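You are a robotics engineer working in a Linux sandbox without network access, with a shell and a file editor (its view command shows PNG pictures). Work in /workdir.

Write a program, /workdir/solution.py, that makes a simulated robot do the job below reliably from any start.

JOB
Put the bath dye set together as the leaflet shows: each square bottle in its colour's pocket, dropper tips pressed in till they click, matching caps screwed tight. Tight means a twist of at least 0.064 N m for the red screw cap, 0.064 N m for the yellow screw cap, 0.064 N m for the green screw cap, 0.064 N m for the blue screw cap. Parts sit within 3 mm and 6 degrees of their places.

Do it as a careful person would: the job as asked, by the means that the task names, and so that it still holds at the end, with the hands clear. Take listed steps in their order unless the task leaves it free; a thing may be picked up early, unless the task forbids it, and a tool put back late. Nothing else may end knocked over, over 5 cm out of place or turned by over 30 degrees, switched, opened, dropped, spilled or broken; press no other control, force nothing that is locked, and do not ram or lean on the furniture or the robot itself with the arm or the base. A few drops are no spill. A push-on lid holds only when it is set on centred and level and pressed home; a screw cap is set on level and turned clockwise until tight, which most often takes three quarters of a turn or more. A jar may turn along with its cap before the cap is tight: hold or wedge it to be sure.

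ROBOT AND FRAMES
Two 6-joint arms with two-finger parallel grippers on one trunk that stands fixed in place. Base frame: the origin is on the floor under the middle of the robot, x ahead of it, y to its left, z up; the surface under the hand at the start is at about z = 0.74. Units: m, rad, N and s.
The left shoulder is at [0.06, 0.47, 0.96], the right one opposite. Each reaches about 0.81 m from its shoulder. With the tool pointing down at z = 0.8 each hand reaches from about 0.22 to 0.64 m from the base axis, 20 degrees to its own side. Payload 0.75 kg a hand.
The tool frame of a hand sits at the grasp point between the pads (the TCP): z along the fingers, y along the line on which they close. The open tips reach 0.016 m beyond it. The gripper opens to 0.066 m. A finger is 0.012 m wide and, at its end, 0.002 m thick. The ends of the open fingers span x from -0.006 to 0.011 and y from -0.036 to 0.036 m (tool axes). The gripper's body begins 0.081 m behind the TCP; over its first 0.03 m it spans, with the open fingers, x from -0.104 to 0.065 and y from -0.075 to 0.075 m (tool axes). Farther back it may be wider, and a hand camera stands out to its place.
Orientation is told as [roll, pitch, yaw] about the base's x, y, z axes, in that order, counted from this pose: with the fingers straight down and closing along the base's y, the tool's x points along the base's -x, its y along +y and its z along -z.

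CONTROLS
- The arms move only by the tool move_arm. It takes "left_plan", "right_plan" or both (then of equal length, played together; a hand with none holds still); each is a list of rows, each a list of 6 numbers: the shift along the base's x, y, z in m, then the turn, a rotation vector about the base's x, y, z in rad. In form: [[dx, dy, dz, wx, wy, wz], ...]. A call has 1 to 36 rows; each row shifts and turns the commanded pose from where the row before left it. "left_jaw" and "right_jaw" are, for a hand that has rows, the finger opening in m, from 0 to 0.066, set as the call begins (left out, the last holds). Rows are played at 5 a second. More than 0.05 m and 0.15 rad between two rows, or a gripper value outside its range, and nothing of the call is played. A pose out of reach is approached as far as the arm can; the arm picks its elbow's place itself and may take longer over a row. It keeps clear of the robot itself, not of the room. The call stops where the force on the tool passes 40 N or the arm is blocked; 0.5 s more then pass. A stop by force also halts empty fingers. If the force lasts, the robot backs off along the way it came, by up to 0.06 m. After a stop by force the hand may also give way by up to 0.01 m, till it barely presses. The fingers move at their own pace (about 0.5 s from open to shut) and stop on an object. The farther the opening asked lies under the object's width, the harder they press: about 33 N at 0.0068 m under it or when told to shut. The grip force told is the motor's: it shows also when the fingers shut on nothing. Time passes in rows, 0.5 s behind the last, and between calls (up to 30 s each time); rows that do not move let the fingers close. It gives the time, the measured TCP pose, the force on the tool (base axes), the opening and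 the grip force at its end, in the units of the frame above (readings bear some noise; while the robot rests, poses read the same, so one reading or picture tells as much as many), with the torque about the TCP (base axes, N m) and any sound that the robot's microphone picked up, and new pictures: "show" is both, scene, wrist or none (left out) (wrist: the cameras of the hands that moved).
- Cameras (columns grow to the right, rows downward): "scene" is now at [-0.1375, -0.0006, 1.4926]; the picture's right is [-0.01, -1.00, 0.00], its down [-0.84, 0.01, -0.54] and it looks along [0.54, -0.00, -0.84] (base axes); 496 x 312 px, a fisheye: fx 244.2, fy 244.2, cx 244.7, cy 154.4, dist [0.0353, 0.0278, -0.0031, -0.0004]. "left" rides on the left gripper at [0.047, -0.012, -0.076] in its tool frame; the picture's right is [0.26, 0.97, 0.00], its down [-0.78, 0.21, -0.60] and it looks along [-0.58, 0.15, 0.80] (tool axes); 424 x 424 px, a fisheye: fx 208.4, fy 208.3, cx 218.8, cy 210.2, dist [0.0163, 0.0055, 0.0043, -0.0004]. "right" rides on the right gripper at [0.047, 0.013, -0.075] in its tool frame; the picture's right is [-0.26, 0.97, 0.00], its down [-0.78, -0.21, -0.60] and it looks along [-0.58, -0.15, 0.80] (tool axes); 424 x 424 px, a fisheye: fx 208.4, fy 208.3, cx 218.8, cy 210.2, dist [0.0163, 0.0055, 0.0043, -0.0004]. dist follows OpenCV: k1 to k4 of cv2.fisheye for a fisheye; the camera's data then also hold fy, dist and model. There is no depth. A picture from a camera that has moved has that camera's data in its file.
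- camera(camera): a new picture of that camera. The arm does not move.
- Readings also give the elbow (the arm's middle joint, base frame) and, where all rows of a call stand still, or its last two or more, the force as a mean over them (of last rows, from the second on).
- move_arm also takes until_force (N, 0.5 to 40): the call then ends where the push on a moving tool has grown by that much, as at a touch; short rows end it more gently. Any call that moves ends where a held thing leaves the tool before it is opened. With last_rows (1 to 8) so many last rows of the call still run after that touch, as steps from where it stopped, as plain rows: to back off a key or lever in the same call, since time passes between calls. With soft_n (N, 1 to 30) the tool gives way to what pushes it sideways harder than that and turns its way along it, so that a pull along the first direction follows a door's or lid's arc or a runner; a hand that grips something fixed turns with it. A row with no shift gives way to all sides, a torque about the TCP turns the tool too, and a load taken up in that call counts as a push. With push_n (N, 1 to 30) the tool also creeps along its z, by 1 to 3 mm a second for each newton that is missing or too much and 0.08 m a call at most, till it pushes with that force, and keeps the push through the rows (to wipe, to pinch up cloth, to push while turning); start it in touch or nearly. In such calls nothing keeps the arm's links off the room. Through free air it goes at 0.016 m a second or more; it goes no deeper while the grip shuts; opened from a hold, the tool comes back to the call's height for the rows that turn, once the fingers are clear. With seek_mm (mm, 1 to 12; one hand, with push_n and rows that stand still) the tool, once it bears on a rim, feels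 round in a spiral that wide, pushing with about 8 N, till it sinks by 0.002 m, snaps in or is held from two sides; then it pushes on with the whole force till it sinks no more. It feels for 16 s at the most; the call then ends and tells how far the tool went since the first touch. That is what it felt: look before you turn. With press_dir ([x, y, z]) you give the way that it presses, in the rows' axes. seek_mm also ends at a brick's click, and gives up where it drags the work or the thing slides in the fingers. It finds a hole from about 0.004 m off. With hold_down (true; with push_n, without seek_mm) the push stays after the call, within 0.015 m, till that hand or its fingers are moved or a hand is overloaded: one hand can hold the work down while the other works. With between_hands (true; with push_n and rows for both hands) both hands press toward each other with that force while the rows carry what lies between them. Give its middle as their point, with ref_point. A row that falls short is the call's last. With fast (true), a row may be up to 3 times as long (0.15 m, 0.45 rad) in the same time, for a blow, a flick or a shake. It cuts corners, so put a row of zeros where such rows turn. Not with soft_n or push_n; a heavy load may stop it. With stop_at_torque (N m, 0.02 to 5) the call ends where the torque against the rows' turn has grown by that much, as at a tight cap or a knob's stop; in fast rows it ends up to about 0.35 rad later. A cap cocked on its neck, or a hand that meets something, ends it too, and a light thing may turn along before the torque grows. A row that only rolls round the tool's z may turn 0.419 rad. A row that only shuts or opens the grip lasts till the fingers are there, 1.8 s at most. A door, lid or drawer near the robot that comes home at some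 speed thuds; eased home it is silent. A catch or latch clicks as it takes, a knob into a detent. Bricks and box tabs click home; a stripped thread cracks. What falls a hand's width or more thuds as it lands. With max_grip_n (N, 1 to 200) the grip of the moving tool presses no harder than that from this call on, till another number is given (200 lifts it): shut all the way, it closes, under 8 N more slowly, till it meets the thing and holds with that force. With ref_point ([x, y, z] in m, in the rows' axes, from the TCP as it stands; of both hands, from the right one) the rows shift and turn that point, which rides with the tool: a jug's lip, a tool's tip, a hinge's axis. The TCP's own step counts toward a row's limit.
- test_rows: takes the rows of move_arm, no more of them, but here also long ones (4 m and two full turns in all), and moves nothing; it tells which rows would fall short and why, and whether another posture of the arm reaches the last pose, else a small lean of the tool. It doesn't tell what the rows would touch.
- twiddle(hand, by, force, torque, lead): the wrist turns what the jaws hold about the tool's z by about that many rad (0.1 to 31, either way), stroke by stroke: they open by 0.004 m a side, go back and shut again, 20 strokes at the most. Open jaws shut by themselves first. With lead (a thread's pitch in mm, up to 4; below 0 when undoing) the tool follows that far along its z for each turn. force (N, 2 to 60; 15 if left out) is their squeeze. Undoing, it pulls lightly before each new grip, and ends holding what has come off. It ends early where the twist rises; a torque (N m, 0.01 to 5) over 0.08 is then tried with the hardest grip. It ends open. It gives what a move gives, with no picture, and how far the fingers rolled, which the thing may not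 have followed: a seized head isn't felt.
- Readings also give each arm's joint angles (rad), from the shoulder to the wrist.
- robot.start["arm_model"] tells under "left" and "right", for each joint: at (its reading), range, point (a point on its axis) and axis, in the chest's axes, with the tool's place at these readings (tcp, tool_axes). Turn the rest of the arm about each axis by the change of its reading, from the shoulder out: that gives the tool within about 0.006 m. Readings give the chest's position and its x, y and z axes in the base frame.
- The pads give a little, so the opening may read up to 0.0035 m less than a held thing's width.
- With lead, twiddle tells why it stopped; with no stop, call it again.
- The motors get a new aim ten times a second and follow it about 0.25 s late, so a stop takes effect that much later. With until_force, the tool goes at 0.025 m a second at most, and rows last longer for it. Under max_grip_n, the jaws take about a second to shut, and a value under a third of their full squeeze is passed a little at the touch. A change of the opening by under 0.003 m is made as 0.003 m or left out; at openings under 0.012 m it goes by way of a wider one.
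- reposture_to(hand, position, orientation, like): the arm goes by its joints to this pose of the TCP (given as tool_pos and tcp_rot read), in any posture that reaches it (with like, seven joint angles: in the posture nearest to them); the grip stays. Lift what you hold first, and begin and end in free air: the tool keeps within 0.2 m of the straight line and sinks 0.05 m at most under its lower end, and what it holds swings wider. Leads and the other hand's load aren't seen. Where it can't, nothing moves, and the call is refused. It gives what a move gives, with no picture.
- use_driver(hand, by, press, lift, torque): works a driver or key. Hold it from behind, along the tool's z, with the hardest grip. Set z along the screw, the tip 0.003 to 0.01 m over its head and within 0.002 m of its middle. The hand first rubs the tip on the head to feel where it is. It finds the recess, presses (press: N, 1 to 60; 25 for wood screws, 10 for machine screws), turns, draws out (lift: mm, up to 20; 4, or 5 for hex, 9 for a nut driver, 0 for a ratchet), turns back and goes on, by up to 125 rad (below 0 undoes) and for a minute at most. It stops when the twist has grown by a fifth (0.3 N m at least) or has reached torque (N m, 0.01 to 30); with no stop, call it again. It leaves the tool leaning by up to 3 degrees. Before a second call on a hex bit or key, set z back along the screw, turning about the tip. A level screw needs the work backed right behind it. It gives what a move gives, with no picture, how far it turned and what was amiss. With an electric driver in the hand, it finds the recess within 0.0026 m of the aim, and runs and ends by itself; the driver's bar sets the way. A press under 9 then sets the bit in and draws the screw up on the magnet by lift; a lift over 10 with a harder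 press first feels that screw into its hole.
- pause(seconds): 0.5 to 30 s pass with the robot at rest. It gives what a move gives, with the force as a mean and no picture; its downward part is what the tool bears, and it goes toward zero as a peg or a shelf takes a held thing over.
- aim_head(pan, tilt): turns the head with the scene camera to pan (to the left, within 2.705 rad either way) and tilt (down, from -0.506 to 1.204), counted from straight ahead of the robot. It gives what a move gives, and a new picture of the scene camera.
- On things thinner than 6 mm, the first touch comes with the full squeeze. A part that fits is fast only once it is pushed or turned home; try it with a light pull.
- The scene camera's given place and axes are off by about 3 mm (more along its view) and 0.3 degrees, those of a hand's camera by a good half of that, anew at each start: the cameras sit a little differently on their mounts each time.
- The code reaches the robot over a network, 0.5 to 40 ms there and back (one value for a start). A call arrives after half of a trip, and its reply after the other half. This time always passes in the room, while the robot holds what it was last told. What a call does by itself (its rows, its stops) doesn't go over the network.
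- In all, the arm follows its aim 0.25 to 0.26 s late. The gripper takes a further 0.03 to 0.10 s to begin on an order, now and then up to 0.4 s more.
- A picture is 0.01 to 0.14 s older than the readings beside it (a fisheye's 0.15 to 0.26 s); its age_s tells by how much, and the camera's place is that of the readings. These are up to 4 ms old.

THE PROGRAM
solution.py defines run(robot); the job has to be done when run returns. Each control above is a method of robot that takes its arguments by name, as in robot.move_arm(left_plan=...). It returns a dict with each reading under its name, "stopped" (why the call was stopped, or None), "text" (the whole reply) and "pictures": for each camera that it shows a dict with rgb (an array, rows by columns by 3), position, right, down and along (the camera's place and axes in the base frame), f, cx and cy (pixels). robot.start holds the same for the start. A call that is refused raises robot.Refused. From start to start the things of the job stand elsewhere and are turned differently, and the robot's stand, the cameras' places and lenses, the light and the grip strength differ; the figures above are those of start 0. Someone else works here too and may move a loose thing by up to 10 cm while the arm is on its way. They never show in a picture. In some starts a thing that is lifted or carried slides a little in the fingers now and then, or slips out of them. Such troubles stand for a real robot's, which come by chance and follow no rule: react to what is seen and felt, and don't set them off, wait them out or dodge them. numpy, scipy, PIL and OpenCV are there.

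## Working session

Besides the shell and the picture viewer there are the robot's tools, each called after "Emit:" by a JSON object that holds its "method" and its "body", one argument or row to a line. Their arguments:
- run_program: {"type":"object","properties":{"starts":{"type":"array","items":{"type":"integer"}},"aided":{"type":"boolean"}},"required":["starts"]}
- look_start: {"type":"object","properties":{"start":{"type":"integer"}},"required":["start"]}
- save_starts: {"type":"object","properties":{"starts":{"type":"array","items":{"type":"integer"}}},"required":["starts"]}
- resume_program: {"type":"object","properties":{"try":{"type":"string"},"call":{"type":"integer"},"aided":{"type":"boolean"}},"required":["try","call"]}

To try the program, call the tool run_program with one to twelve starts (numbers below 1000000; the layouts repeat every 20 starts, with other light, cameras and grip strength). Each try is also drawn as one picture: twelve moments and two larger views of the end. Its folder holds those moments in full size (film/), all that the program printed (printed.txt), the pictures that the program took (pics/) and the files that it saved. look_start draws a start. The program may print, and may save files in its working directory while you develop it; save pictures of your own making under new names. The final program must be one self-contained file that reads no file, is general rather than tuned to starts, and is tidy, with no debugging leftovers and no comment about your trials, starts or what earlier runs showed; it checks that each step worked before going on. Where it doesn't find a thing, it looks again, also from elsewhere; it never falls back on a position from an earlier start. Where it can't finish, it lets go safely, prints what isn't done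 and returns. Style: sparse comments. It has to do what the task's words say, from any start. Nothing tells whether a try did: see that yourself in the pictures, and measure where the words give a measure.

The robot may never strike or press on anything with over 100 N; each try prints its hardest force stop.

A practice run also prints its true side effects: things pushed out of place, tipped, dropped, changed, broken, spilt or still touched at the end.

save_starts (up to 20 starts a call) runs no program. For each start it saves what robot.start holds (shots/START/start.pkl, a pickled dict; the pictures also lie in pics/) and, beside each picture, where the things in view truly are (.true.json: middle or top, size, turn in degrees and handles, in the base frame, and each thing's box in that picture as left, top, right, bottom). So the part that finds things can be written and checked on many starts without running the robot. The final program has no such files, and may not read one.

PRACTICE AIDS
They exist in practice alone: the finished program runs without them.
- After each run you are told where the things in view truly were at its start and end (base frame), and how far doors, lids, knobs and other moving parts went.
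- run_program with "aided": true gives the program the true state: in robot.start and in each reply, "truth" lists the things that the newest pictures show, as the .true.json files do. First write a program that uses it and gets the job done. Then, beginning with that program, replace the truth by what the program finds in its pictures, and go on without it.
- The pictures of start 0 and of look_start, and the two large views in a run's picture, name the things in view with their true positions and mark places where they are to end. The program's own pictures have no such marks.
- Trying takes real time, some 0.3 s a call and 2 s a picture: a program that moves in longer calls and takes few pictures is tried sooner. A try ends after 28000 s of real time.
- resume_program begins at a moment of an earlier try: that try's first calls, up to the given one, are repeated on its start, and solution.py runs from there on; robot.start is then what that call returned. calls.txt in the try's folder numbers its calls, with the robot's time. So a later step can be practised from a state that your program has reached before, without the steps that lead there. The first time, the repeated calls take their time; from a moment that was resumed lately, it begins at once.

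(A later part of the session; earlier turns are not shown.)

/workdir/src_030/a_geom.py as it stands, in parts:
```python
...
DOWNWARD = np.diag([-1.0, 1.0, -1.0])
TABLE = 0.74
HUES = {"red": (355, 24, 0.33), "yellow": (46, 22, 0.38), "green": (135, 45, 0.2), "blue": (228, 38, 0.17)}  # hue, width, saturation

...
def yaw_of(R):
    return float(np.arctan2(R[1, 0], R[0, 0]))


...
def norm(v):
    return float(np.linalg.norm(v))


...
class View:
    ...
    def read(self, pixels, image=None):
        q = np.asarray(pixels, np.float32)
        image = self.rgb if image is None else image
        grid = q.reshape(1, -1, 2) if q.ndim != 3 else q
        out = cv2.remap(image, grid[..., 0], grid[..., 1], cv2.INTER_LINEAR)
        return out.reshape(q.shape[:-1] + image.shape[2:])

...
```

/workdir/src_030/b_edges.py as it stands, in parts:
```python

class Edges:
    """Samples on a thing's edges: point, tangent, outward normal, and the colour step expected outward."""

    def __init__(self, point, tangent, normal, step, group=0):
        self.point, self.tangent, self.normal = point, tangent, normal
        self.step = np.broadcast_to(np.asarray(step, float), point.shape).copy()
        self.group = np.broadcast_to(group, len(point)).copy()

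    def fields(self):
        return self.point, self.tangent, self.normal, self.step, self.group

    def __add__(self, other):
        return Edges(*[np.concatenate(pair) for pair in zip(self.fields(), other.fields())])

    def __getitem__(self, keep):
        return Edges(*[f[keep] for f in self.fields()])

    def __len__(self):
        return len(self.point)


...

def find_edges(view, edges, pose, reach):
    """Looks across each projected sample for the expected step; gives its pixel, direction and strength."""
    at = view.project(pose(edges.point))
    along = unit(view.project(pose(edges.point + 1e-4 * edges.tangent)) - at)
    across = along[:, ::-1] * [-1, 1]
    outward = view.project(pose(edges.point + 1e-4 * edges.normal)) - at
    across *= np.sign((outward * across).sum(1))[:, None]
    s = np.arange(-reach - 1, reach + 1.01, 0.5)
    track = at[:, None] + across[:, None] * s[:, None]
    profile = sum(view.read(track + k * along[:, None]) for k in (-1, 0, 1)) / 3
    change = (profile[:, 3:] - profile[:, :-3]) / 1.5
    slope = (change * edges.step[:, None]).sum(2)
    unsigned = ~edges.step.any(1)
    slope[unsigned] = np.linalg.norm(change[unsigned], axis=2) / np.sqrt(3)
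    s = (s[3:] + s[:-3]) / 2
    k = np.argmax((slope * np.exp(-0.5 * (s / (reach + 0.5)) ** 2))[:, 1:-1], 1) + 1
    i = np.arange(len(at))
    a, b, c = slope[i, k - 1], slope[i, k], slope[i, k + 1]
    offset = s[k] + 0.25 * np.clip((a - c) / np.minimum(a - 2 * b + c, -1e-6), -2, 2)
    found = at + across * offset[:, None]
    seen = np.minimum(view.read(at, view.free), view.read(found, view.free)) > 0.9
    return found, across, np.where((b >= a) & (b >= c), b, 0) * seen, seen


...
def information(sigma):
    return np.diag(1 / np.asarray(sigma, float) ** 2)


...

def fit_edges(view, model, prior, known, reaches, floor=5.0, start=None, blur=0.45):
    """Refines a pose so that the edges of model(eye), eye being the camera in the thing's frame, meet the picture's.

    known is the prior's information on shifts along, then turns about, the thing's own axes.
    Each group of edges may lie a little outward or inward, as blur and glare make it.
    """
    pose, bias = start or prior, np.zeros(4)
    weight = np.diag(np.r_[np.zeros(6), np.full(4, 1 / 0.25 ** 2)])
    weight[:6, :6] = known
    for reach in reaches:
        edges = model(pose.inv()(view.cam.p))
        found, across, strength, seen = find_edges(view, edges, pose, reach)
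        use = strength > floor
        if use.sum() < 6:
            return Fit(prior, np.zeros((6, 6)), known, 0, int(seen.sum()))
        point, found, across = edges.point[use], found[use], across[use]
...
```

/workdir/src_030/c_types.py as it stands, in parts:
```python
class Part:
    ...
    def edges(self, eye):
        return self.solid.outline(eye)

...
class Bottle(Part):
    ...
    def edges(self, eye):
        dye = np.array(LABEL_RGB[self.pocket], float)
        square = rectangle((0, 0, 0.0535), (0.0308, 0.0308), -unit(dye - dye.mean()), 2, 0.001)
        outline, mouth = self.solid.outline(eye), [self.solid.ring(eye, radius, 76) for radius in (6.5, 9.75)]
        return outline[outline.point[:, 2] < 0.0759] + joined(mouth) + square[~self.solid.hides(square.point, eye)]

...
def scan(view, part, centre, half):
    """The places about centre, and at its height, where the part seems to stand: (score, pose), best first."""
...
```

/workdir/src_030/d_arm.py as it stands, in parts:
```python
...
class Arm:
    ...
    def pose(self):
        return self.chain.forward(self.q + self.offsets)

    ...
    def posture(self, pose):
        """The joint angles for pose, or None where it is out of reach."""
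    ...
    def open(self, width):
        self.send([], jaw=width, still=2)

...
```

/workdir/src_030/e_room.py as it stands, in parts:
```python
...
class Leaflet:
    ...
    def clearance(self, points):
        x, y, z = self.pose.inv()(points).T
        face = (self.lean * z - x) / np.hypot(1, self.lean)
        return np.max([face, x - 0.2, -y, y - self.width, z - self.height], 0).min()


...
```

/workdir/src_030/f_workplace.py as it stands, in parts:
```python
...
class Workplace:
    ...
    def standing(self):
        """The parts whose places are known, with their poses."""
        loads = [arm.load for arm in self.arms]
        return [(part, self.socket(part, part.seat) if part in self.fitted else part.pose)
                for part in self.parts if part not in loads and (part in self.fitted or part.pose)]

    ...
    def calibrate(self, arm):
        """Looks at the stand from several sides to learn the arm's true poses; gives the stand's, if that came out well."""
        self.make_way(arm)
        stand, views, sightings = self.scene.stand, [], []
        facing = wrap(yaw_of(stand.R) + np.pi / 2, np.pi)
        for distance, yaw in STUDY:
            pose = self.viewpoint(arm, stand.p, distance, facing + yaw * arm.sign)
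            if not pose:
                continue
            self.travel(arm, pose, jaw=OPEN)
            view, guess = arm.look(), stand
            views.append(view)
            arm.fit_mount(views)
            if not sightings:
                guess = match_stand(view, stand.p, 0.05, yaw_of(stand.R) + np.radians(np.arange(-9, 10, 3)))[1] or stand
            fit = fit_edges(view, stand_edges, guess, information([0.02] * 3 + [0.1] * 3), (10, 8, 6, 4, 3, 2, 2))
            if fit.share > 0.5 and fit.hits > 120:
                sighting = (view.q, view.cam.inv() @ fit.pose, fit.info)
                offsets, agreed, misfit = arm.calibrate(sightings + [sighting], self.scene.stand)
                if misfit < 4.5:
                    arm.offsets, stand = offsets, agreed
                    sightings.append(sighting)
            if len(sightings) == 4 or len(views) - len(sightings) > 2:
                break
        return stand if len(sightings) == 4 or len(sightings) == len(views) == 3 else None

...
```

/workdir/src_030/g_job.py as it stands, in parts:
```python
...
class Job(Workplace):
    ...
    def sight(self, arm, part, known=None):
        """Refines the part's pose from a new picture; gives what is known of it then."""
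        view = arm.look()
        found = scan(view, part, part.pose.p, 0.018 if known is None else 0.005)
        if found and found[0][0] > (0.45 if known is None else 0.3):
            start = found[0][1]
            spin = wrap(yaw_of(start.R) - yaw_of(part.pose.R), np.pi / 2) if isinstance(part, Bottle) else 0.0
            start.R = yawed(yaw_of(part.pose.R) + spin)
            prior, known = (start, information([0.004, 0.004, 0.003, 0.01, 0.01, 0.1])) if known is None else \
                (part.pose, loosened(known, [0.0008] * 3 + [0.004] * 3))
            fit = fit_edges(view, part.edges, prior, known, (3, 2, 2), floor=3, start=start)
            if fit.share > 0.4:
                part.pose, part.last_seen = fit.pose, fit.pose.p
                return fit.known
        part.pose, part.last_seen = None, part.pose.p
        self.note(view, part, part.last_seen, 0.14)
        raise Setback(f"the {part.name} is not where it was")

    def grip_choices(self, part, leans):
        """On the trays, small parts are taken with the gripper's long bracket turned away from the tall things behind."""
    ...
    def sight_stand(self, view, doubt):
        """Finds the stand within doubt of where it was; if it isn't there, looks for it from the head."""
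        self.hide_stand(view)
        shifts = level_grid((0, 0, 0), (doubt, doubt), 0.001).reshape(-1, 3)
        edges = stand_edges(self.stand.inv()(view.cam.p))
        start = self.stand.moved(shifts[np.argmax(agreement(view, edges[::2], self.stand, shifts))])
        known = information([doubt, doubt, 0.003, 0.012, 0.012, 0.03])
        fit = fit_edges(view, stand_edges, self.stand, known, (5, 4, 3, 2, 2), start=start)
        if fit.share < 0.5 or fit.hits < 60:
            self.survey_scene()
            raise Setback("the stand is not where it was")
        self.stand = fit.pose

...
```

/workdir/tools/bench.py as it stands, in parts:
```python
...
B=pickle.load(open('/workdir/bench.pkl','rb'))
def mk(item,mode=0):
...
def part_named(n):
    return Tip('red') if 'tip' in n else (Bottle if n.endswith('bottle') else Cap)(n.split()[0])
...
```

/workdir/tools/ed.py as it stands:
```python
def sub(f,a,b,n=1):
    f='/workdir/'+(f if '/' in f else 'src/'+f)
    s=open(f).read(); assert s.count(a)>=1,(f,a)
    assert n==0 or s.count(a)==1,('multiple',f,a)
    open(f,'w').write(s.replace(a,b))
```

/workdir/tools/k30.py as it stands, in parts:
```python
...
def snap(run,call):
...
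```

```bash
cd /workdir && python3 - <<'E'
exec(open('tools/ed.py').read())
sub('b_edges.py','''def find_edges(view, edges, pose, reach):''','''def find_edges(view, edges, pose, reach, bias):''')
sub('b_edges.py','''    across *= np.sign((outward * across).sum(1))[:, None]
''','''    across *= np.sign((outward * across).sum(1))[:, None]
    at = at + across * bias[edges.group, None]
''')
sub('b_edges.py','''    seen = np.minimum(view.read(at, view.free), view.read(found, view.free)) > 0.9
''','''    seen = (np.minimum(view.read(at, view.free), view.read(found, view.free)) > 0.9) & (profile.min((1, 2)) < BLOWN_OUT)
''')
sub('b_edges.py','floor=5.0, start=None, blur=0.45):','floor=5.0, start=None, blur=0.45, glare=0.25):')
sub('b_edges.py','np.full(4, 1 / 0.25 ** 2)','np.full(4, 1 / glare ** 2)')
sub('b_edges.py','find_edges(view, edges, pose, reach)\n        use','find_edges(view, edges, pose, reach, bias)\n        use')
sub('b_edges.py','\nclass Edges:','\nBLOWN_OUT = 243\n\n\nclass Edges:')
E
head -8 src/b_edges.py; for g in 0.25 0.7 1.5; do echo GLARE $g; KW="{'glare':$g}" python3 tools/bench3.py | sed 's/np.float64//g'; done
```

```text
BLOWN_OUT = 243


class Edges:
    """Samples on a thing's edges: point, tangent, outward normal, and the colour step expected outward."""

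    def __init__(self, point, tangent, normal, step, group=0):
GLARE 0.25
0 calibrate  56 share [0.86 0.89 0.96] xy [0.01 0.02 0.06] z [-0.09 -0.06  0.    0.04  0.21] tilt [0.05 0.13 0.36]
0 calibrate 14 11 share [0.18 0.3  0.6 ] xy [0.03 0.11 0.31] z [-0.07 -0.03  0.04  0.17  0.36] tilt [0.04 0.45 0.56]
0 sight_socket  169 share [0.88 0.92 0.99] xy [0.01 0.08 1.51] z [-0.52 -0.08 -0.    0.09  1.05] tilt [0.03 0.12 0.77]
0 sight_socket 14 2 share [0.56 0.56 0.56] xy [0.15 0.24 0.26] z [-0.12 -0.1  -0.    0.1   0.12] tilt [0.08 0.13 0.14]
[(1, 0.54, [-1.5, -4.5], (780.2)), (2, 0.42, [-1.8, -2.4], (776.5)), (3, 0.18, [-0.6, -1.8], (771.7)), (5, 0.84, [-1.5, 0.1], (773.9)), (6, 0.58, [-0.1, -3.0], (776.4)), (7, 0.6, [0.1, -3.9], (775.5)), (8, 0.59, [-0.0, -1.0], (774.6)), (10, 0.91, [3.2, 6.2], (780.3)), (11, 0.97, [0.0, 0.2], (773.9)), (12, 0.91, [-0.1, -0.2], (773.9)), (13, 0.91, [-0.0, 0.2], (773.9)), (15, 0.6, [0.2, 0.3], (773.1)), (16, 0.58, [0.2, 0.5], (773.0)), (21, 0.56, [-0.2, -0.3], (774.3)), (22, 0.57, [-0.3, -0.7], (773.3))]
1 calibrate  56 share [0.51 0.56 0.69] xy [0.43 0.98 1.39] z [-0.57  0.42  1.46  3.52  5.24] tilt [1.44 3.62 4.89]
1 sight_socket  169 share [0.44 0.63 0.74] xy [0.55 1.19 2.27] z [-0.8   0.25  1.29  2.08  3.92] tilt [0.25 0.63 1.06]
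2 calibrate  56 share [0.78 0.81 0.91] xy [0.04 0.1  0.24] z [-0.15  0.    0.09  0.28  1.08] tilt [0.16 0.38 1.03]
2 sight_socket  169 share [0.62 0.68 0.89] xy [0.08 1.78 2.59] z [-0.29  0.03  0.18  0.86  3.91] tilt [0.11 0.58 1.22]
GLARE 0.7
0 calibrate  56 share [0.89 0.9  0.97] xy [0.02 0.06 0.13] z [-0.53 -0.34 -0.21 -0.1  -0.01] tilt [0.2  0.35 0.73]
0 calibrate 14 11 share [0.19 0.43 0.95] xy [0.21 1.34 1.37] z [-6.4  -4.61 -1.05 -0.17 -0.14] tilt [1.02 5.31 6.15]
0 sight_socket  169 share [0.87 0.94 0.99] xy [0.08 0.22 1.54] z [-0.87 -0.59 -0.26 -0.07  0.5 ] tilt [0.09 0.21 0.63]
0 sight_socket 14 2 share [0.96 0.96 0.97] xy [0.96 0.99 1.  ] z [-2.31 -2.25 -2.   -1.75 -1.68] tilt [1.37 1.45 1.47]
[(1, 0.95, [-1.6, 1.6], (773.8)), (2, 0.68, [-2.0, 1.9], (771.5)), (3, 0.19, [-0.7, -3.0], (771.2)), (5, 0.98, [-1.7, 1.6], (772.7)), (6, 0.95, [-0.3, 0.9], (772.8)), (7, 0.97, [0.2, 1.5], (772.2)), (8, 0.97, [-0.2, 1.8], (771.8)), (10, 0.92, [3.3, 6.1], (780.0)), (11, 0.97, [0.1, 0.2], (773.7)), (12, 0.93, [-0.2, -0.1], (773.6)), (13, 0.92, [0.0, 0.3], (773.7)), (15, 0.97, [-0.1, 1.1], (771.6)), (16, 0.94, [-0.1, 1.6], (771.4)), (21, 0.96, [-0.0, 0.9], (771.8)), (22, 0.98, [0.1, 0.8], (771.8))]
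1 calibrate  56 share [0.83 0.86 0.96] xy [0.06 0.12 0.28] z [-0.06  0.03  0.17  0.37  0.98] tilt [0.25 0.48 1.46]
1 sight_socket  169 share [0.7  0.78 0.96] xy [0.09 0.81 2.17] z [-0.75 -0.14  0.15  0.88  2.65] tilt [0.12 0.33 0.52]
2 calibrate  56 share [0.77 0.87 0.93] xy [0.02 0.04 0.07] z [-0.24 -0.12 -0.04  0.06  0.21] tilt [0.1  0.31 0.45]
2 sight_socket  169 share [0.7  0.83 0.95] xy [0.04 1.07 2.52] z [-0.44 -0.02  0.08  0.51  3.67] tilt [0.06 0.25 0.54]
GLARE 1.5
0 calibrate  56 share [0.89 0.9  0.97] xy [0.03 0.07 0.17] z [-0.69 -0.39 -0.22 -0.1  -0.02] tilt [0.22 0.38 0.82]
0 calibrate 14 11 share [0.2  0.45 0.95] xy [0.26 1.36 1.38] z [-6.43 -4.76 -1.2  -0.2  -0.17] tilt [1.13 5.41 6.26]
0 sight_socket  169 share [0.86 0.94 0.99] xy [0.09 0.29 1.55] z [-1.01 -0.67 -0.3  -0.13  0.35] tilt [0.11 0.31 0.61]
0 sight_socket 14 2 share [0.96 0.96 0.97] xy [0.98 1.02 1.03] z [-2.34 -2.28 -2.04 -1.8  -1.74] tilt [1.39 1.48 1.5 ]
[(1, 0.96, [-1.6, 1.7], (773.8)), (2, 0.71, [-2.1, 2.2], (771.4)), (3, 0.2, [-0.5, -3.0], (770.6)), (5, 0.99, [-1.7, 1.7], (772.7)), (6, 0.95, [-0.3, 1.0], (772.7)), (7, 0.98, [0.2, 1.6], (772.1)), (8, 0.99, [-0.2, 1.9], (771.8)), (10, 0.91, [3.3, 6.1], (780.0)), (11, 0.97, [0.1, 0.2], (773.7)), (12, 0.93, [-0.1, -0.1], (773.6)), (13, 0.92, [0.0, 0.3], (773.6)), (15, 0.97, [-0.1, 1.2], (771.6)), (16, 0.96, [-0.1, 1.6], (771.4)), (21, 0.96, [-0.0, 0.9], (771.8)), (22, 0.98, [0.1, 0.8], (771.7))]
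1 calibrate  56 share [0.82 0.87 0.96] xy [0.06 0.12 0.37] z [-0.16 -0.01  0.14  0.34  0.54] tilt [0.2  0.36 1.21]
1 sight_socket  169 share [0.71 0.83 0.97] xy [0.1  0.35 1.16] z [-0.97 -0.23  0.03  0.45  1.51] tilt [0.1  0.28 0.76]
2 calibrate  56 share [0.86 0.88 0.93] xy [0.02 0.04 0.08] z [-0.29 -0.14 -0.05  0.04  0.09] tilt [0.1  0.26 0.44]
2 sight_socket  169 share [0.7  0.87 0.95] xy [0.03 0.22 1.55] z [-0.43 -0.05  0.02  0.21  1.34] tilt [0.05 0.17 0.44]
```

```bash
cd /workdir && python3 - <<'E'
exec(open('tools/ed.py').read())
sub('a_geom.py','"yellow": (46, 22, 0.38)','"yellow": (45, 22, 0.3)')
E
cat > tools/bench2.py <<'E'
src=open('/workdir/tools/bench.py').read().split("if __name__")[0]; exec(src)
VARS=eval(os.environ.get('VARS'))
def sight_one(a):
    j,mode=a; d=B[j][0]
    if not d.get('fits'): return None
    name,p,R,p0,R0=d['fits'][0]; part=part_named(name); v=mk(B[j],mode)
    found=scan(v,part,np.r_[p[:2]+0.0012,TABLE+0.004-part.bottom],0.012)
    if not found: return [(part.sort,part.colour,0,0,np.zeros(3),d['run'],d['i'],j)]*len(VARS)
    s,st=found[0]; out=[]
    for reaches,kw in VARS:
        fit=fit_edges(v,part.edges,st,information([0.004,0.004,0.003,0.01,0.01,0.1]),reaches,floor=3,**kw)
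        out.append((part.sort,part.colour,s,fit.share,fit.pose.p-p,d['run'],d['i'],j))
    return out
if __name__=='__main__':
    from multiprocessing import Pool
    idx=[j for j,(d,_) in enumerate(B) if d['tag']=='sight']; A={}
    for mode in (0,1,2):
        with Pool(2) as p: A[mode]=[r for r in p.map(sight_one,[(j,mode) for j in idx]) if r]
    for k,var in enumerate(VARS):
      print('VAR',var)
      for sort in('bottle','dropper tip','cap'):
        for mode in A:
            T=[(r[k],r[k][4]-(q[k][4] if mode else 0)) for r,q in zip(A[mode],A[0]) if r[k][0]==sort]
            print(' ',sort[:6].ljust(6),mode,'score',np.percentile([r[2] for r,_ in T],[0,2,50]),'share',np.percentile([r[3] for r,_ in T],[0,2,5,50]),'xy',np.percentile([1e3*norm(d[:2]) for _,d in T],[50,90,98,100]),'z',np.percentile([1e3*d[2] for _,d in T],[0,5,50,95,100]))
E
time VARS="[((3,2,2),{}),((4,3,3,2,2),{}),((4,3,3,2,2),{'glare':0.5}),((4,3,3,2,2),{'glare':1.0})]" python3 tools/bench2.py
```

```text
VAR ((3, 2, 2), {})
  bottle 0 score [0.63 0.7  0.79] share [0.26 0.41 0.55 0.73] xy [0.26 1.13 2.2  2.46] z [-1.01 -0.61  0.08  2.7   4.92]
  bottle 1 score [0.39 0.6  0.77] share [0.28 0.31 0.43 0.66] xy [0.29 0.71 1.2  1.98] z [-1.2  -0.67  0.44  1.82  5.19]
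  bottle 2 score [0.47 0.66 0.76] share [0.28 0.34 0.47 0.67] xy [0.27 0.68 1.06 1.79] z [-3.34 -1.    0.08  1.27  3.06]
  droppe 0 score [0.47 0.54 0.77] share [0.61 0.76 0.8  0.91] xy [0.12 0.76 0.92 1.03] z [-1.41 -0.48  0.07  2.18  2.59]
  droppe 1 score [0.44 0.52 0.71] share [0.15 0.31 0.47 0.79] xy [0.44 1.89 2.59 3.39] z [-4.89 -3.6   0.84  3.53  4.31]
  droppe 2 score [0.   0.47 0.74] share [0.   0.47 0.71 0.87] xy [0.1  0.31 1.5  3.44] z [-3.91 -0.52  0.54  0.95  1.1 ]
  cap    0 score [0.63 0.68 0.82] share [0.25 0.44 0.55 0.73] xy [0.17 0.79 1.3  1.77] z [-2.6  -0.75  0.35  3.74  5.95]
  cap    1 score [0.63 0.67 0.86] share [0.13 0.34 0.43 0.68] xy [0.16 0.58 1.23 2.66] z [-3.62 -1.54  0.13  1.98  3.75]
  cap    2 score [0.53 0.61 0.77] share [0.27 0.39 0.49 0.66] xy [0.15 0.44 0.77 1.35] z [-3.62 -1.01  0.07  0.8   3.59]
VAR ((4, 3, 3, 2, 2), {})
  bottle 0 score [0.63 0.7  0.79] share [0.52 0.56 0.6  0.75] xy [0.24 0.72 1.43 2.27] z [-1.07 -0.51  0.14  1.83  5.05]
  bottle 1 score [0.39 0.6  0.77] share [0.45 0.48 0.55 0.68] xy [0.25 0.67 1.03 1.82] z [-1.57 -0.29  0.53  1.81  2.92]
  bottle 2 score [0.47 0.66 0.76] share [0.45 0.51 0.54 0.68] xy [0.26 0.58 0.88 1.26] z [-1.63 -0.87  0.09  0.8   2.55]
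  droppe 0 score [0.47 0.54 0.77] share [0.73 0.76 0.8  0.91] xy [0.1  0.76 0.92 1.03] z [-1.11 -0.47  0.08  2.17  2.6 ]
  droppe 1 score [0.44 0.52 0.71] share [0.19 0.34 0.51 0.81] xy [0.34 1.89 2.8  3.62] z [-4.87 -3.66  0.91  3.53  4.3 ]
  droppe 2 score [0.   0.47 0.74] share [0.   0.53 0.73 0.87] xy [0.1  0.29 0.57 3.55] z [-3.85 -0.13  0.57  0.94  1.1 ]
  cap    0 score [0.63 0.68 0.82] share [0.31 0.59 0.62 0.74] xy [0.16 0.81 1.21 1.52] z [-1.82 -0.58  0.39  3.76  5.94]
  cap    1 score [0.63 0.67 0.86] share [0.33 0.46 0.52 0.69] xy [0.13 0.43 1.12 2.91] z [-4.51 -0.84  0.12  1.86  4.26]
  cap    2 score [0.53 0.61 0.77] share [0.42 0.51 0.54 0.67] xy [0.15 0.36 0.55 1.13] z [-3.64 -1.03  0.04  0.66  1.52]
VAR ((4, 3, 3, 2, 2), {'glare': 0.5})
  bottle 0 score [0.63 0.7  0.79] share [0.56 0.62 0.66 0.77] xy [0.27 0.85 1.6  1.66] z [-1.13 -0.28  0.36  2.02  4.29]
  bottle 1 score [0.39 0.6  0.77] share [0.51 0.57 0.59 0.69] xy [0.23 0.55 0.82 1.  ] z [-1.13 -0.36  0.56  1.52  2.13]
  bottle 2 score [0.47 0.66 0.76] share [0.44 0.54 0.58 0.7 ] xy [0.21 0.46 0.61 0.84] z [-0.92 -0.46  0.18  0.7   1.12]
  droppe 0 score [0.47 0.54 0.77] share [0.76 0.78 0.8  0.91] xy [0.26 0.84 0.97 1.13] z [-2.74 -2.36 -1.6   2.03  2.83]
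  droppe 1 score [0.44 0.52 0.71] share [0.19 0.34 0.57 0.83] xy [0.21 1.09 2.28 3.54] z [-2.77 -1.06  1.02  2.55  3.13]
  droppe 2 score [0.   0.47 0.74] share [0.   0.71 0.77 0.88] xy [0.09 0.23 0.29 3.61] z [-1.78  0.12  0.51  0.99  2.09]
  cap    0 score [0.63 0.68 0.82] share [0.27 0.59 0.61 0.74] xy [0.27 0.74 1.21 1.44] z [-2.   -1.12  0.34  3.94  5.98]
  cap    1 score [0.63 0.67 0.86] share [0.35 0.46 0.5  0.69] xy [0.12 0.35 1.   2.85] z [-2.86 -0.65  0.18  1.26  2.26]
  cap    2 score [0.53 0.61 0.77] share [0.43 0.51 0.53 0.68] xy [0.14 0.35 0.58 1.1 ] z [-2.18 -0.63  0.07  0.54  1.06]
VAR ((4, 3, 3, 2, 2), {'glare': 1.0})
  bottle 0 score [0.63 0.7  0.79] share [0.54 0.62 0.67 0.77] xy [0.32 1.16 1.53 1.78] z [-1.   -0.35  0.65  2.79  4.32]
  bottle 1 score [0.39 0.6  0.77] share [0.54 0.59 0.6  0.7 ] xy [0.26 0.67 0.89 1.32] z [-1.04 -0.51  0.5   1.69  2.55]
  bottle 2 score [0.47 0.66 0.76] share [0.49 0.55 0.61 0.7 ] xy [0.21 0.48 0.61 0.77] z [-1.45 -0.4   0.21  0.82  1.28]
  droppe 0 score [0.47 0.54 0.77] share [0.76 0.79 0.8  0.9 ] xy [0.37 1.33 1.58 1.9 ] z [-4.76 -3.89 -2.74  2.04  3.21]
  droppe 1 score [0.44 0.52 0.71] share [0.16 0.38 0.66 0.84] xy [0.2  0.67 1.77 3.5 ] z [-1.28 -0.12  0.89  1.8   2.33]
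  droppe 2 score [0.   0.47 0.74] share [0.   0.7  0.76 0.88] xy [0.08 0.19 0.3  3.75] z [-0.47 -0.07  0.42  0.98  3.35]
  cap    0 score [0.63 0.68 0.82] share [0.3  0.56 0.61 0.74] xy [0.4  0.82 1.27 1.54] z [-2.34 -1.79  0.13  4.11  6.02]
  cap    1 score [0.63 0.67 0.86] share [0.35 0.46 0.5  0.69] xy [0.13 0.45 0.97 2.61] z [-0.83 -0.39  0.21  0.93  1.68]
  cap    2 score [0.53 0.61 0.77] share [0.44 0.51 0.53 0.68] xy [0.15 0.38 0.8  1.22] z [-0.74 -0.38  0.11  0.65  1.35]
real	4m23.957s
user	8m17.530s
sys	0m19.193s
```

```bash
cd /workdir && python3 - <<'E'
exec(open('tools/ed.py').read())
sub('g_job.py','''        if found and found[0][0] > (0.45 if known is None else 0.3):''','''        if found and found[0][0] > (0.38 if known is None else 0.3):''')
sub('g_job.py','''            fit = fit_edges(view, part.edges, prior, known, (3, 2, 2), floor=3, start=start)
            if fit.share > 0.4:''','''            fit = fit_edges(view, part.edges, prior, known, (4, 3, 3, 2, 2), floor=3, start=start)
            if fit.share > 0.3:''')
sub('g_job.py','(5, 4, 3, 2, 2), start=start)','(5, 4, 3, 2, 2), start=start, glare=1.5)')
sub('f_workplace.py','(10, 8, 6, 4, 3, 2, 2))','(10, 8, 6, 4, 3, 2, 2), glare=1.5)')
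E
grep -vE "step foot|start foot|bear " runs/030_start8/printed.txt | grep -n "" | sed -n '/SNAP red cap/,$p' | cut -c1-260 | grep -vE "scan|noted" | head -120
```

```text
376:[507 583.1] SNAP red cap
377:[507 583.1] == pick right red cap [ 228.26 -152.93  744.  ] yaw 0.0
378:[511 583.1]    not admitted [ 195.08 -122.53  834.  ] yaw -42.5
380:[515 587.2]    v61 fit sight 109/165 at [ 227.39 -152.8   742.43] moved [-0.07  0.13 -1.57] [-0.05  0.01 -0.  ]
381:[515 587.2]       in tool [30.08 -0.14 94.03] red screw cap [0.231, -0.153, 0.764] y-91 t0
382:[516 588.5]    settled right p [ 227.37 -151.34  809.67] err [0.72 0.78 2.24] [ 0.51 -0.28  0.13] F [-1.1, 0.1, 2.2] Mz -0.02 gap 43.7 g 0.0
384:[518 589.5]    v62 fit sight 108/155 at [ 226.64 -153.71  743.74] moved [-0.75 -0.91  1.31] [-0.05  0.1  -0.  ]
385:[518 589.5]       in tool [ 0.59  2.24 65.14] 
386:[519 590.7] move_arm TEXT right hand out of reach, approached as far as the arm can: row 3 (row 3: the arm would meet the robot's body; short by 0.005 m and 0.0 rad)
387:Trying again: the right arm was stopped: it cannot get there.
388:[521 592.5]    open right p [ 225.82 -153.49  798.46] F [1.2, 1.6, -1.2] Mz -0.04 gap 55.6 g 0.1
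389:[524 597.6] SNAP red cap
390:[524 597.6] == pick right red cap [ 226.64 -153.71  743.74] yaw 137.5
391:[525 598.7]    open right p [ 220.61 -399.41  976.99] F [4.5, 1.5, 1.2] Mz -0.02 gap 43.7 g 0.0
392:[527 598.7]    not admitted [ 225.9  -153.03  770.74] yaw -42.5
393:[528 598.7]    not admitted [ 225.9  -154.38  770.74] yaw 42.5
394:[529 598.7]    not admitted [ 226.64 -152.71  770.74] yaw -90.0
395:[530 598.7]    not admitted [ 226.64 -154.71  770.74] yaw 90.0
396:[532 598.7]    not admitted [ 181.64 -153.71  833.74] yaw -0.0
398:[537 610.0]    v63 fit sight 113/166 at [ 227.03 -153.22  744.09] moved [-0.4  -0.3   0.35] [ 0.05  0.19 -0.  ]
399:[537 610.0]       in tool [31.25 -2.33 89.92] red screw cap [0.231, -0.153, 0.764] y-91 t0
400:[538 611.4]    settled right p [ 226.92 -153.81  808.78] err [ 0.89 -0.59 -0.32] [-0.54  0.06 -0.1 ] F [-2.6, -3.3, 0.7] Mz -0.05 gap 43.7 g 0.1
402:[540 612.4]    v64 fit sight 101/155 at [ 226.68 -153.63  744.96] moved [-0.34 -0.41  0.87] [-0.21  0.16  0.  ]
403:[540 612.4]       in tool [-1.03 -0.46 63.01] 
404:[544 616.0]    lowered left 0.5 right p [ 225.76 -153.38  789.43] err [0.08 0.25 0.47] [ 0.2  -0.07  0.07] F [0.7, -0.6, 2.1] Mz -0.01 gap 43.7 g 0.1
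405:[545 617.5]    shut right p [ 225.6  -152.87  789.4 ] F [-0.5, -2.5, 7.9] Mz 0.04 gap 22.9 g 24.5
406:Trying again: the fingers missed the red cap.
407:[547 619.4]    open right p [ 225.95 -153.07  789.51] F [0.6, 1.5, -0.2] Mz -0.03 gap 34.9 g 0.1
408:[548 621.9] SNAP red cap
409:[548 621.9] == pick right red cap [ 226.68 -153.63  744.96] yaw -180.0
410:[550 621.9]    not admitted [ 225.95 -152.95  771.96] yaw -42.5
412:[557 627.4]    v65 fit sight 108/163 at [ 227.18 -151.92  744.74] moved [-0.28  0.17 -0.22] [ 0.3  -0.06 -0.  ]
413:[557 627.4]       in tool [28.9  -3.49 86.76] red screw cap [0.232, -0.151, 0.764] y-92 t0
414:[558 628.9]    settled right p [ 227.76 -150.59  811.05] err [0.58 0.33 1.31] [ 0.14 -0.2  -0.17] F [1.5, 5.1, -2.5] Mz 0.02 gap 43.9 g 0.0
416:[560 629.9]    v66 fit sight 105/155 at [ 226.86 -152.06  745.08] moved [-0.31 -0.14  0.34] [ 0.09 -0.19 -0.01]
417:[560 629.9]       in tool [ 1.33  1.02 65.86] 
418:[561 631.3] move_arm TEXT right hand out of reach, approached as far as the arm can: row 3 (row 3: the arm would meet the robot's body; short by 0.004 m and 0.0 rad)
419:Trying again: the right arm was stopped: it cannot get there.
420:[563 633.1]    open right p [ 224.56 -152.59  795.36] F [0.7, 1.3, -0.4] Mz -0.01 gap 55.9 g 0.0
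421:[566 637.7] SNAP red cap
422:[566 637.7] == pick right red cap [ 226.86 -152.06  745.08] yaw 89.9
423:[567 638.8]    open right p [ 220.36 -399.7   977.55] F [4.3, 2.1, 1.2] Mz 0.02 gap 43.9 g 0.1
424:[570 638.8]    not admitted [ 226.13 -151.38  772.08] yaw -42.5
425:[571 638.8]    not admitted [ 226.13 -152.73  772.08] yaw 42.5
426:[572 638.8]    not admitted [ 226.87 -151.06  772.08] yaw -90.0
427:[573 638.8]    not admitted [ 226.87 -153.06  772.08] yaw 90.0
428:[576 638.8]    not admitted [ 182.32 -145.71  835.08] yaw -8.1
430:[582 649.8]    v67 fit sight 124/158 at [ 226.85 -151.93  744.71] moved [-0.02 -0.66 -0.37] [-0.13  0.31  0.  ]
431:[582 649.8]       in tool [16.77 -2.34 87.24] red screw cap [0.232, -0.151, 0.764] y-92 t0
432:[583 650.8]    settled right p [ 225.09 -152.59  805.63] err [-0.77 -0.8  -4.08] [-0.39  0.49 -0.  ] F [-2.4, -3.5, 1.5] Mz 0.04 gap 43.9 g 0.0
434:[585 651.8]    v68 fit sight 121/156 at [ 226.73 -151.83  744.82] moved [-0.12  0.1   0.11] [-0.    0.04  0.  ]
435:[585 651.8]       in tool [ 1.49 -0.88 60.88] 
436:[590 656.1]    lowered left -0.1 right p [ 225.81 -151.22  788.69] err [ 0.07  0.47 -0.13] [-0.13  0.17  0.08] F [-1.4, -2.0, 1.9] Mz 0.02 gap 43.9 g 0.0
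437:[591 657.6]    shut right p [ 225.9  -150.81  788.76] F [-1.4, -0.9, 6.3] Mz -0.04 gap 22.9 g 24.9
438:Trying again: the fingers missed the red cap.
439:[593 659.5]    open right p [ 226.15 -150.09  788.71] F [0.6, 2.6, -1.5] Mz 0.03 gap 34.9 g 0.1
440:[594 661.8] SNAP red cap
441:[594 661.8] == pick right red cap [ 226.73 -151.83  744.82] yaw 171.9
442:[597 661.8]    not admitted [ 225.99 -151.16  771.82] yaw -42.5
444:[607 672.9]    v69 fit sight 94/159 at [ 227.63 -150.9   742.91] moved [ 0.1   0.14 -1.91] [-0.03  0.12  0.  ]
445:[607 672.9]       in tool [18.01 -1.1  89.43] red screw cap [0.232, -0.149, 0.764] y-91 t0
446:[608 674.1]    settled right p [ 228.3  -153.16  807.  ] err [ 0.67 -1.26 -0.9 ] [-0.25 -0.01  0.36] F [-1.7, -3.9, 1.4] Mz -0.03 gap 43.9 g 0.1
448:[610 675.1]    v70 fit sight 83/156 at [ 227.5  -150.6   743.64] moved [-0.13  0.3   0.74] [-0.07  0.07  0.  ]
449:[610 675.1]       in tool [ 2.44 -1.25 62.94] 
450:[615 679.7]    lowered left -1.6 right p [ 228.52 -152.37  769.09] err [ 1.02 -0.77 -1.55] [-0.71 -0.43 -0.32] F [0.5, -1.0, 1.5] Mz -0.03 gap 43.9 g 0.0
451:[616 681.2]    shut right p [ 227.92 -153.58  768.74] F [-1.6, -2.5, 2.7] Mz -0.01 gap 27.1 g 24.8
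452:[617 682.7] == put_down right red cap [ 227.5  -150.6   743.64] yaw -89.9
453:[623 689.4]    v71 fit sight_load 40/82 at [257.76 -30.87 765.88] moved [-0.12 -0.07  0.53] [-0.03  0.   -0.  ]
454:[623 689.4]    v71 fit sight_load 59/81 at [257.72 -30.54 766.61] moved [-0.16  0.27  1.26] [-0.09  0.07 -0.  ]
455:[623 689.4]       held [ 2.12  0.3  24.15] [ 0.05  0.1  -0.  ] | red screw cap [0.262, -0.029, 0.787] y22 t2
456:[629 694.3]    lowered left 8.2 right p [262.29 -29.2  764.4 ] err [0.25 0.29 8.25] [ 0.26 -0.02  0.18] F [-3.0, -6.5, 10.2] Mz -0.01 gap 27.1 g 24.7
457:[631 696.1]    open right p [263.25 -28.28 764.44] F [1.8, 3.1, -1.1] Mz 0.02 gap 44.1 g 0.1
458:[632 697.7] SNAP red cap
459:[632 697.7] == pick left red cap [260.26 -29.61 740.  ] yaw 22.9
461:[641 707.8]    v72 fit sight 103/157 at [265.74 -28.77 741.99] moved [-1.49 -1.49  1.99] [-0.06 -0.01 -0.  ]
462:[641 707.8]       in tool [ 9.54 -4.67 81.93] red screw cap [0.265, -0.027, 0.76] y22 t0
463:[642 708.9]    settled left p [266.46 -27.11 804.24] err [-0.21  1.27 -2.75] [0.37 0.06 0.02] F [0.7, -1.5, 1.3] Mz -0.05 gap 43.7 g 0.2
465:[644 709.9]    v73 fit sight 127/155 at [265.37 -28.98 742.78] moved [-0.38 -0.21  0.78] [-0.09 -0.06  0.  ]
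466:[644 709.9]       in tool [ 1.47 -1.55 60.66] 
467:[648 713.7]    lowered left -1.6 left p [266.39 -27.12 768.21] err [ 0.1   1.47 -1.57] [ 0.52 -0.13  0.38] F [-2.3, 7.6, 2.0] Mz -0.01 gap 43.7 g 0.1
468:[649 715.2]    shut left p [265.29 -27.23 767.91] F [-0.6, 0.0, 1.4] Mz -0.02 gap 27.1 g 24.8
469:[650 716.7] == place left red cap [265.37 -28.98 742.78] yaw 22.9
470:[653 721.2]    v74 fit sight_load 74/83 at [331.84 216.87 872.55] moved [ 0.23 -0.03  0.5 ] [-0.06 -0.03 -0.  ]
471:[653 721.2]    v74 fit sight_load 73/83 at [331.84 216.87 872.56] moved [ 0.23 -0.03  0.51] [-0.06 -0.03 -0.  ]
472:[653 721.2]       held [ 1.59  0.06 24.92] [ 0.04 -0.05  0.  ] | red screw cap [0.332, 0.216, 0.893] y-22 t1
473:[653 721.2]    v74 fit sight_stand 239/290 at [329.43 126.32 774.09] moved [ 1.84  3.   -0.21] [-0.24  0.08  0.16]
474:[653 721.2]    v74 fit sight_socket 92/120 at [333.63 219.96 750.33] moved [0.13 0.36 0.  ] [-0.03  0.01  0.05]
475:[653 721.2]       off centre [-0.36  0.14]
476:[655 723.7]    settled left p [336.32 218.91 865.32] err [ 1.15 -0.11  0.07] [-0.01  0.25  0.3 ] F [0.8, -1.4, 1.4] Mz 0.03 gap 27.1 g 25.2
477:[657 724.7]    v75 fit sight_load 76/83 at [334.64 219.77 840.03] moved [ 0.06 -0.04  0.02] [-0.07  0.01  0.  ]
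478:[657 724.7]    v75 fit sight_load 76/83 at [334.65 219.77 840.03] moved [ 0.06 -0.04  0.02] [-0.07  0.01  0.  ]
479:[657 724.7]       held [ 1.52  0.04 24.9 ] [ 0.11 -0.07  0.  ] | red screw cap [0.335, 0.219, 0.86] y-21 t1
480:[657 724.7]    v75 fit sight_stand 272/276 at [329.02 126.25 773.85] moved [-0.41 -0.07 -0.24] [-0.09 -0.02 -0.08]
481:[657 724.7]    v75 fit sight_socket 74/101 at [333.37 220.04 749.95] moved [ 0.13  0.55 -0.  ] [-0.04  0.    0.12]
482:[657 724.7]       off centre [-0.55  0.15]
483:[657 724.7]    settled left p [336.22 219.11 864.92] err [ 1.42 -0.17  1.07] [0.03 0.34 0.38] F [0.5, -0.3, 1.2] Mz -0.02 gap 27.1 g 25.3
484:[666 731.5]    lowered left 6.0 left p [335.83 218.52 844.24] err [ 1.04 -0.79  5.89] [ 0.96  1.64 -0.02] F [-3.0, 3.0, 10.9] Mz -0.03 gap 27.1 g 25.0
485:[666 731.5] == screw
486:[667 733.4]    shut left p [336.13 218.22 844.24] F [-3.3, 4.5, 8.8] Mz 0.03 gap 27.3 g 12.7
487:[674 743.2]    open left p [332.52 220.15 839.81] F [0.5, 0.2, -0.8] Mz -0.01 gap 40.1 g 0.0
488:[678 752.4]    settled left p [332.9  221.84 839.31] err [-1.46  1.74 -2.59] [ 0.23  0.29 -0.05] F [0.8, -0.2, 1.5] Mz -0.01 gap 40.1 g 0.1
489:[680 755.6]    shut left p [332.5  222.04 838.92] F [-0.1, 0.2, -0.1] Mz 0.02 gap 27.5 g 11.3
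490:[687 766.2]    open left p [334.22 219.77 839.2 ] F [2.2, -1.7, 1.2] Mz 0.06 gap 40.1 g 0.0
491:[689 773.8]    settled left p [334.72 219.46 839.5 ] err [ 0.36 -0.64 -0.61] [-0.2  -0.29  0.01] F [-0.8, 0.0, 2.4] Mz -0.02 gap 40.1 g 0.1
492:[691 777.1]    shut left p [334.62 220.26 838.31] F [1.8, -1.7, -0.4] Mz 0.02 gap 27.1 g 11.1
493:[698 787.4]    open left p [332.92 220.16 838.11] F [1.2, -1.0, -0.2] Mz -0.03 gap 39.9 g 0.0
494:[701 795.1]    settled left p [335.13 219.26 839.41] err [ 0.79 -0.43  1.09] [-0.21 -0.1   0.1 ] F [1.5, -0.2, -3.3] Mz -0.04 gap 39.9 g 0.0
495:[703 798.3]    shut left p [334.93 218.76 839.61] F [0.9, -0.4, -0.8] Mz 0.01 gap 26.9 g 11.9
496:[711 806.6]    open left p [332.54 217.95 839.41] F [-0.1, 0.1, -0.5] Mz 0.0 gap 39.7 g 0.2
497:[713 810.3]    settled left p [334.33 218.96 836.52] err [ 0.37 -0.19 -0.93] [-0.16 -0.   -0.13] F [-1.2, 0.9, 1.8] Mz -0.05 gap 39.7 g 0.0
498:[715 813.7]    shut left p [334.23 219.46 836.32] F [1.9, -1.2, 1.1] Mz 0.07 gap 27.3 g 11.8
499:[719 817.6]    open left p [333.12 220.26 836.52] F [0.8, -0.5, 0.0] Mz 0.0 gap 39.9 g 0.1
500:[719 817.6]    screwed 13.25
501:[722 820.3]    v76 fit sight_stand 169/173 at [329.71 126.46 774.36] moved [0.7  0.21 0.51] [-0.03 -0.05 -0.05]
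502:[722 820.3]       cap rate 0.74 [-1.2 -0.4 -0.1]
503:[722 820.3]    v76 fit sight_cap 95/155 at [333.5  219.92 813.51] moved [-0.62 -0.27  0.6 ] [ 0.07 -0.11 -0.  ]
504:[722 820.3]    cap height 0.6
505:[722 820.3]    tightened red screw cap [0.333, 0.219, 0.833] y-24 t0
506:[722 820.3] SNAP yellow cap
507:[722 820.3] == pick right yellow cap [ 224.65 -274.11  744.  ] yaw 0.0
```

```bash
cd /workdir && cat tools/k30.py | head -30; cat > tools/k45.py <<'E'
exec(open('/workdir/tools/k30.py').read().split("if __name__")[0])
job=snap('030_start8',507); arm=job.arms[1]; part=job.parts[8]
for ch in job.grip_choices(part,(0,)):
    g=ch[1]; print('yaw %.2f'%yaw_of(g.R@DOWNWARD),g.p,[arm.posture(p) is not None for p in ch],'room %.1f'%(1e3*job.clearance(arm,ch,part.opening,part.pose.p)))
print([(p.name[:12],q.p) for p,q in job.standing()])
E
python3 tools/k45.py; grep -h "test_rows" -c runs/030_start*/calls.txt
```

```text
exec(open('/workdir/tools/dev.py').read())
import io
def snap(run,call):
    memo={}
    def re(o):
        if id(o) in memo: return memo[id(o)]
        if isinstance(o,dict) and '__cls' in o:
            c=globals()[o['__cls']]; x=c.__new__(c); memo[id(o)]=x; x.__dict__.update({k:re(v) for k,v in o.items() if k!='__cls'}); return x
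        if isinstance(o,dict): return {k:re(v) for k,v in o.items()}
        if isinstance(o,list): return [re(v) for v in o]
        return o
    S=pickle.load(open(f'/workdir/runs/{run}/snap_{call}.pkl','rb'))
    class R: start={**start(int(run.split('start')[1])%20),**S['start']}
    S=re(S); j=Job(R); j.__dict__.update(S['job'])
    for a,d,l in zip(j.arms,S['arms'],S['loads']):
        a.__dict__.update(d); a.load=None if l is None else j.parts[l]
    return j
def roomimg(j,marks=(),sc=3):
    grid,room=j.table_room()
    rgb=j.scene.sample(grid); free=j.scene.sample(grid,j.scene.free)
    a=rgb*(0.5+0.5*free[...,None]); b=a.copy(); b[room<0.006]=b[room<0.006]*0.4+np.array([0,90,120]); 
    out=[]
    for im in (a,b):
        im=cv2.resize(np.clip(im,0,255).astype(np.uint8),None,fx=sc,fy=sc,interpolation=cv2.INTER_NEAREST)
        for pts,col in marks:
            for q in ((pts-grid[0,0])[:,:2]/RASTER+0.5)*sc: cv2.circle(im,(int(q[0]),int(q[1])),1,col,-1)
        out.append(np.ascontiguousarray(im.transpose(1,0,2)[::-1,::-1]))
    return out
def outl(st): return st(rectangle((0,0,TABLE-STAND_TOP),(0.26,0.084),0,trim=0).point)
yaw 3.14 [ 0.23 -0.15  0.77] [True, True] room 11.4
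yaw 3.00 [ 0.23 -0.15  0.77] [True, True] room 10.5
yaw 2.80 [ 0.23 -0.15  0.77] [True, True] room 8.4
yaw -3.00 [ 0.23 -0.15  0.77] [True, True] room 10.7
yaw -2.80 [ 0.23 -0.15  0.77] [True, True] room 8.4
yaw 0.00 [ 0.23 -0.15  0.77] [True, True] room 11.6
yaw 2.40 [ 0.23 -0.15  0.77] [True, True] room 13.4
yaw -2.40 [ 0.23 -0.15  0.77] [True, True] room 15.3
yaw 1.57 [ 0.23 -0.15  0.77] [True, True] room 33.7
yaw -1.57 [ 0.23 -0.15  0.77] [True, True] room 33.9
yaw 3.14 [ 0.23 -0.15  0.79] [True, True] room 15.6
yaw 3.00 [ 0.23 -0.15  0.79] [True, True] room 15.3
yaw 2.80 [ 0.23 -0.15  0.79] [True, True] room 15.3
yaw -3.00 [ 0.23 -0.15  0.79] [True, True] room 15.3
yaw -2.80 [ 0.23 -0.15  0.79] [True, True] room 15.1
yaw 0.00 [ 0.23 -0.15  0.79] [True, True] room 15.4
yaw 2.40 [ 0.23 -0.15  0.79] [True, True] room 19.0
yaw -2.40 [ 0.23 -0.15  0.79] [True, True] room 19.5
yaw 1.57 [ 0.23 -0.15  0.79] [True, True] room 38.1
yaw -1.57 [ 0.23 -0.15  0.79] [True, True] room 37.8
[('red bottle', array([0.33, 0.22, 0.75])), ('yellow bottl', array([0.33, 0.15, 0.75])), ('green bottle', array([0.34, 0.09, 0.75])), ('blue bottle', array([0.34, 0.03, 0.75])), ('dropper tip ', array([0.33, 0.22, 0.83])), ('dropper tip ', array([0.33, 0.15, 0.83])), ('dropper tip ', array([0.34, 0.09, 0.83])), ('dropper tip ', array([0.34, 0.03, 0.83])), ('red cap', array([ 0.23, -0.15,  0.74])), ('yellow cap', array([ 0.22, -0.27,  0.74])), ('green cap', array([ 0.23, -0.09,  0.74])), ('blue cap', array([ 0.23, -0.21,  0.74]))]
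42
0
2
12
0
28
0
36
0
123
```

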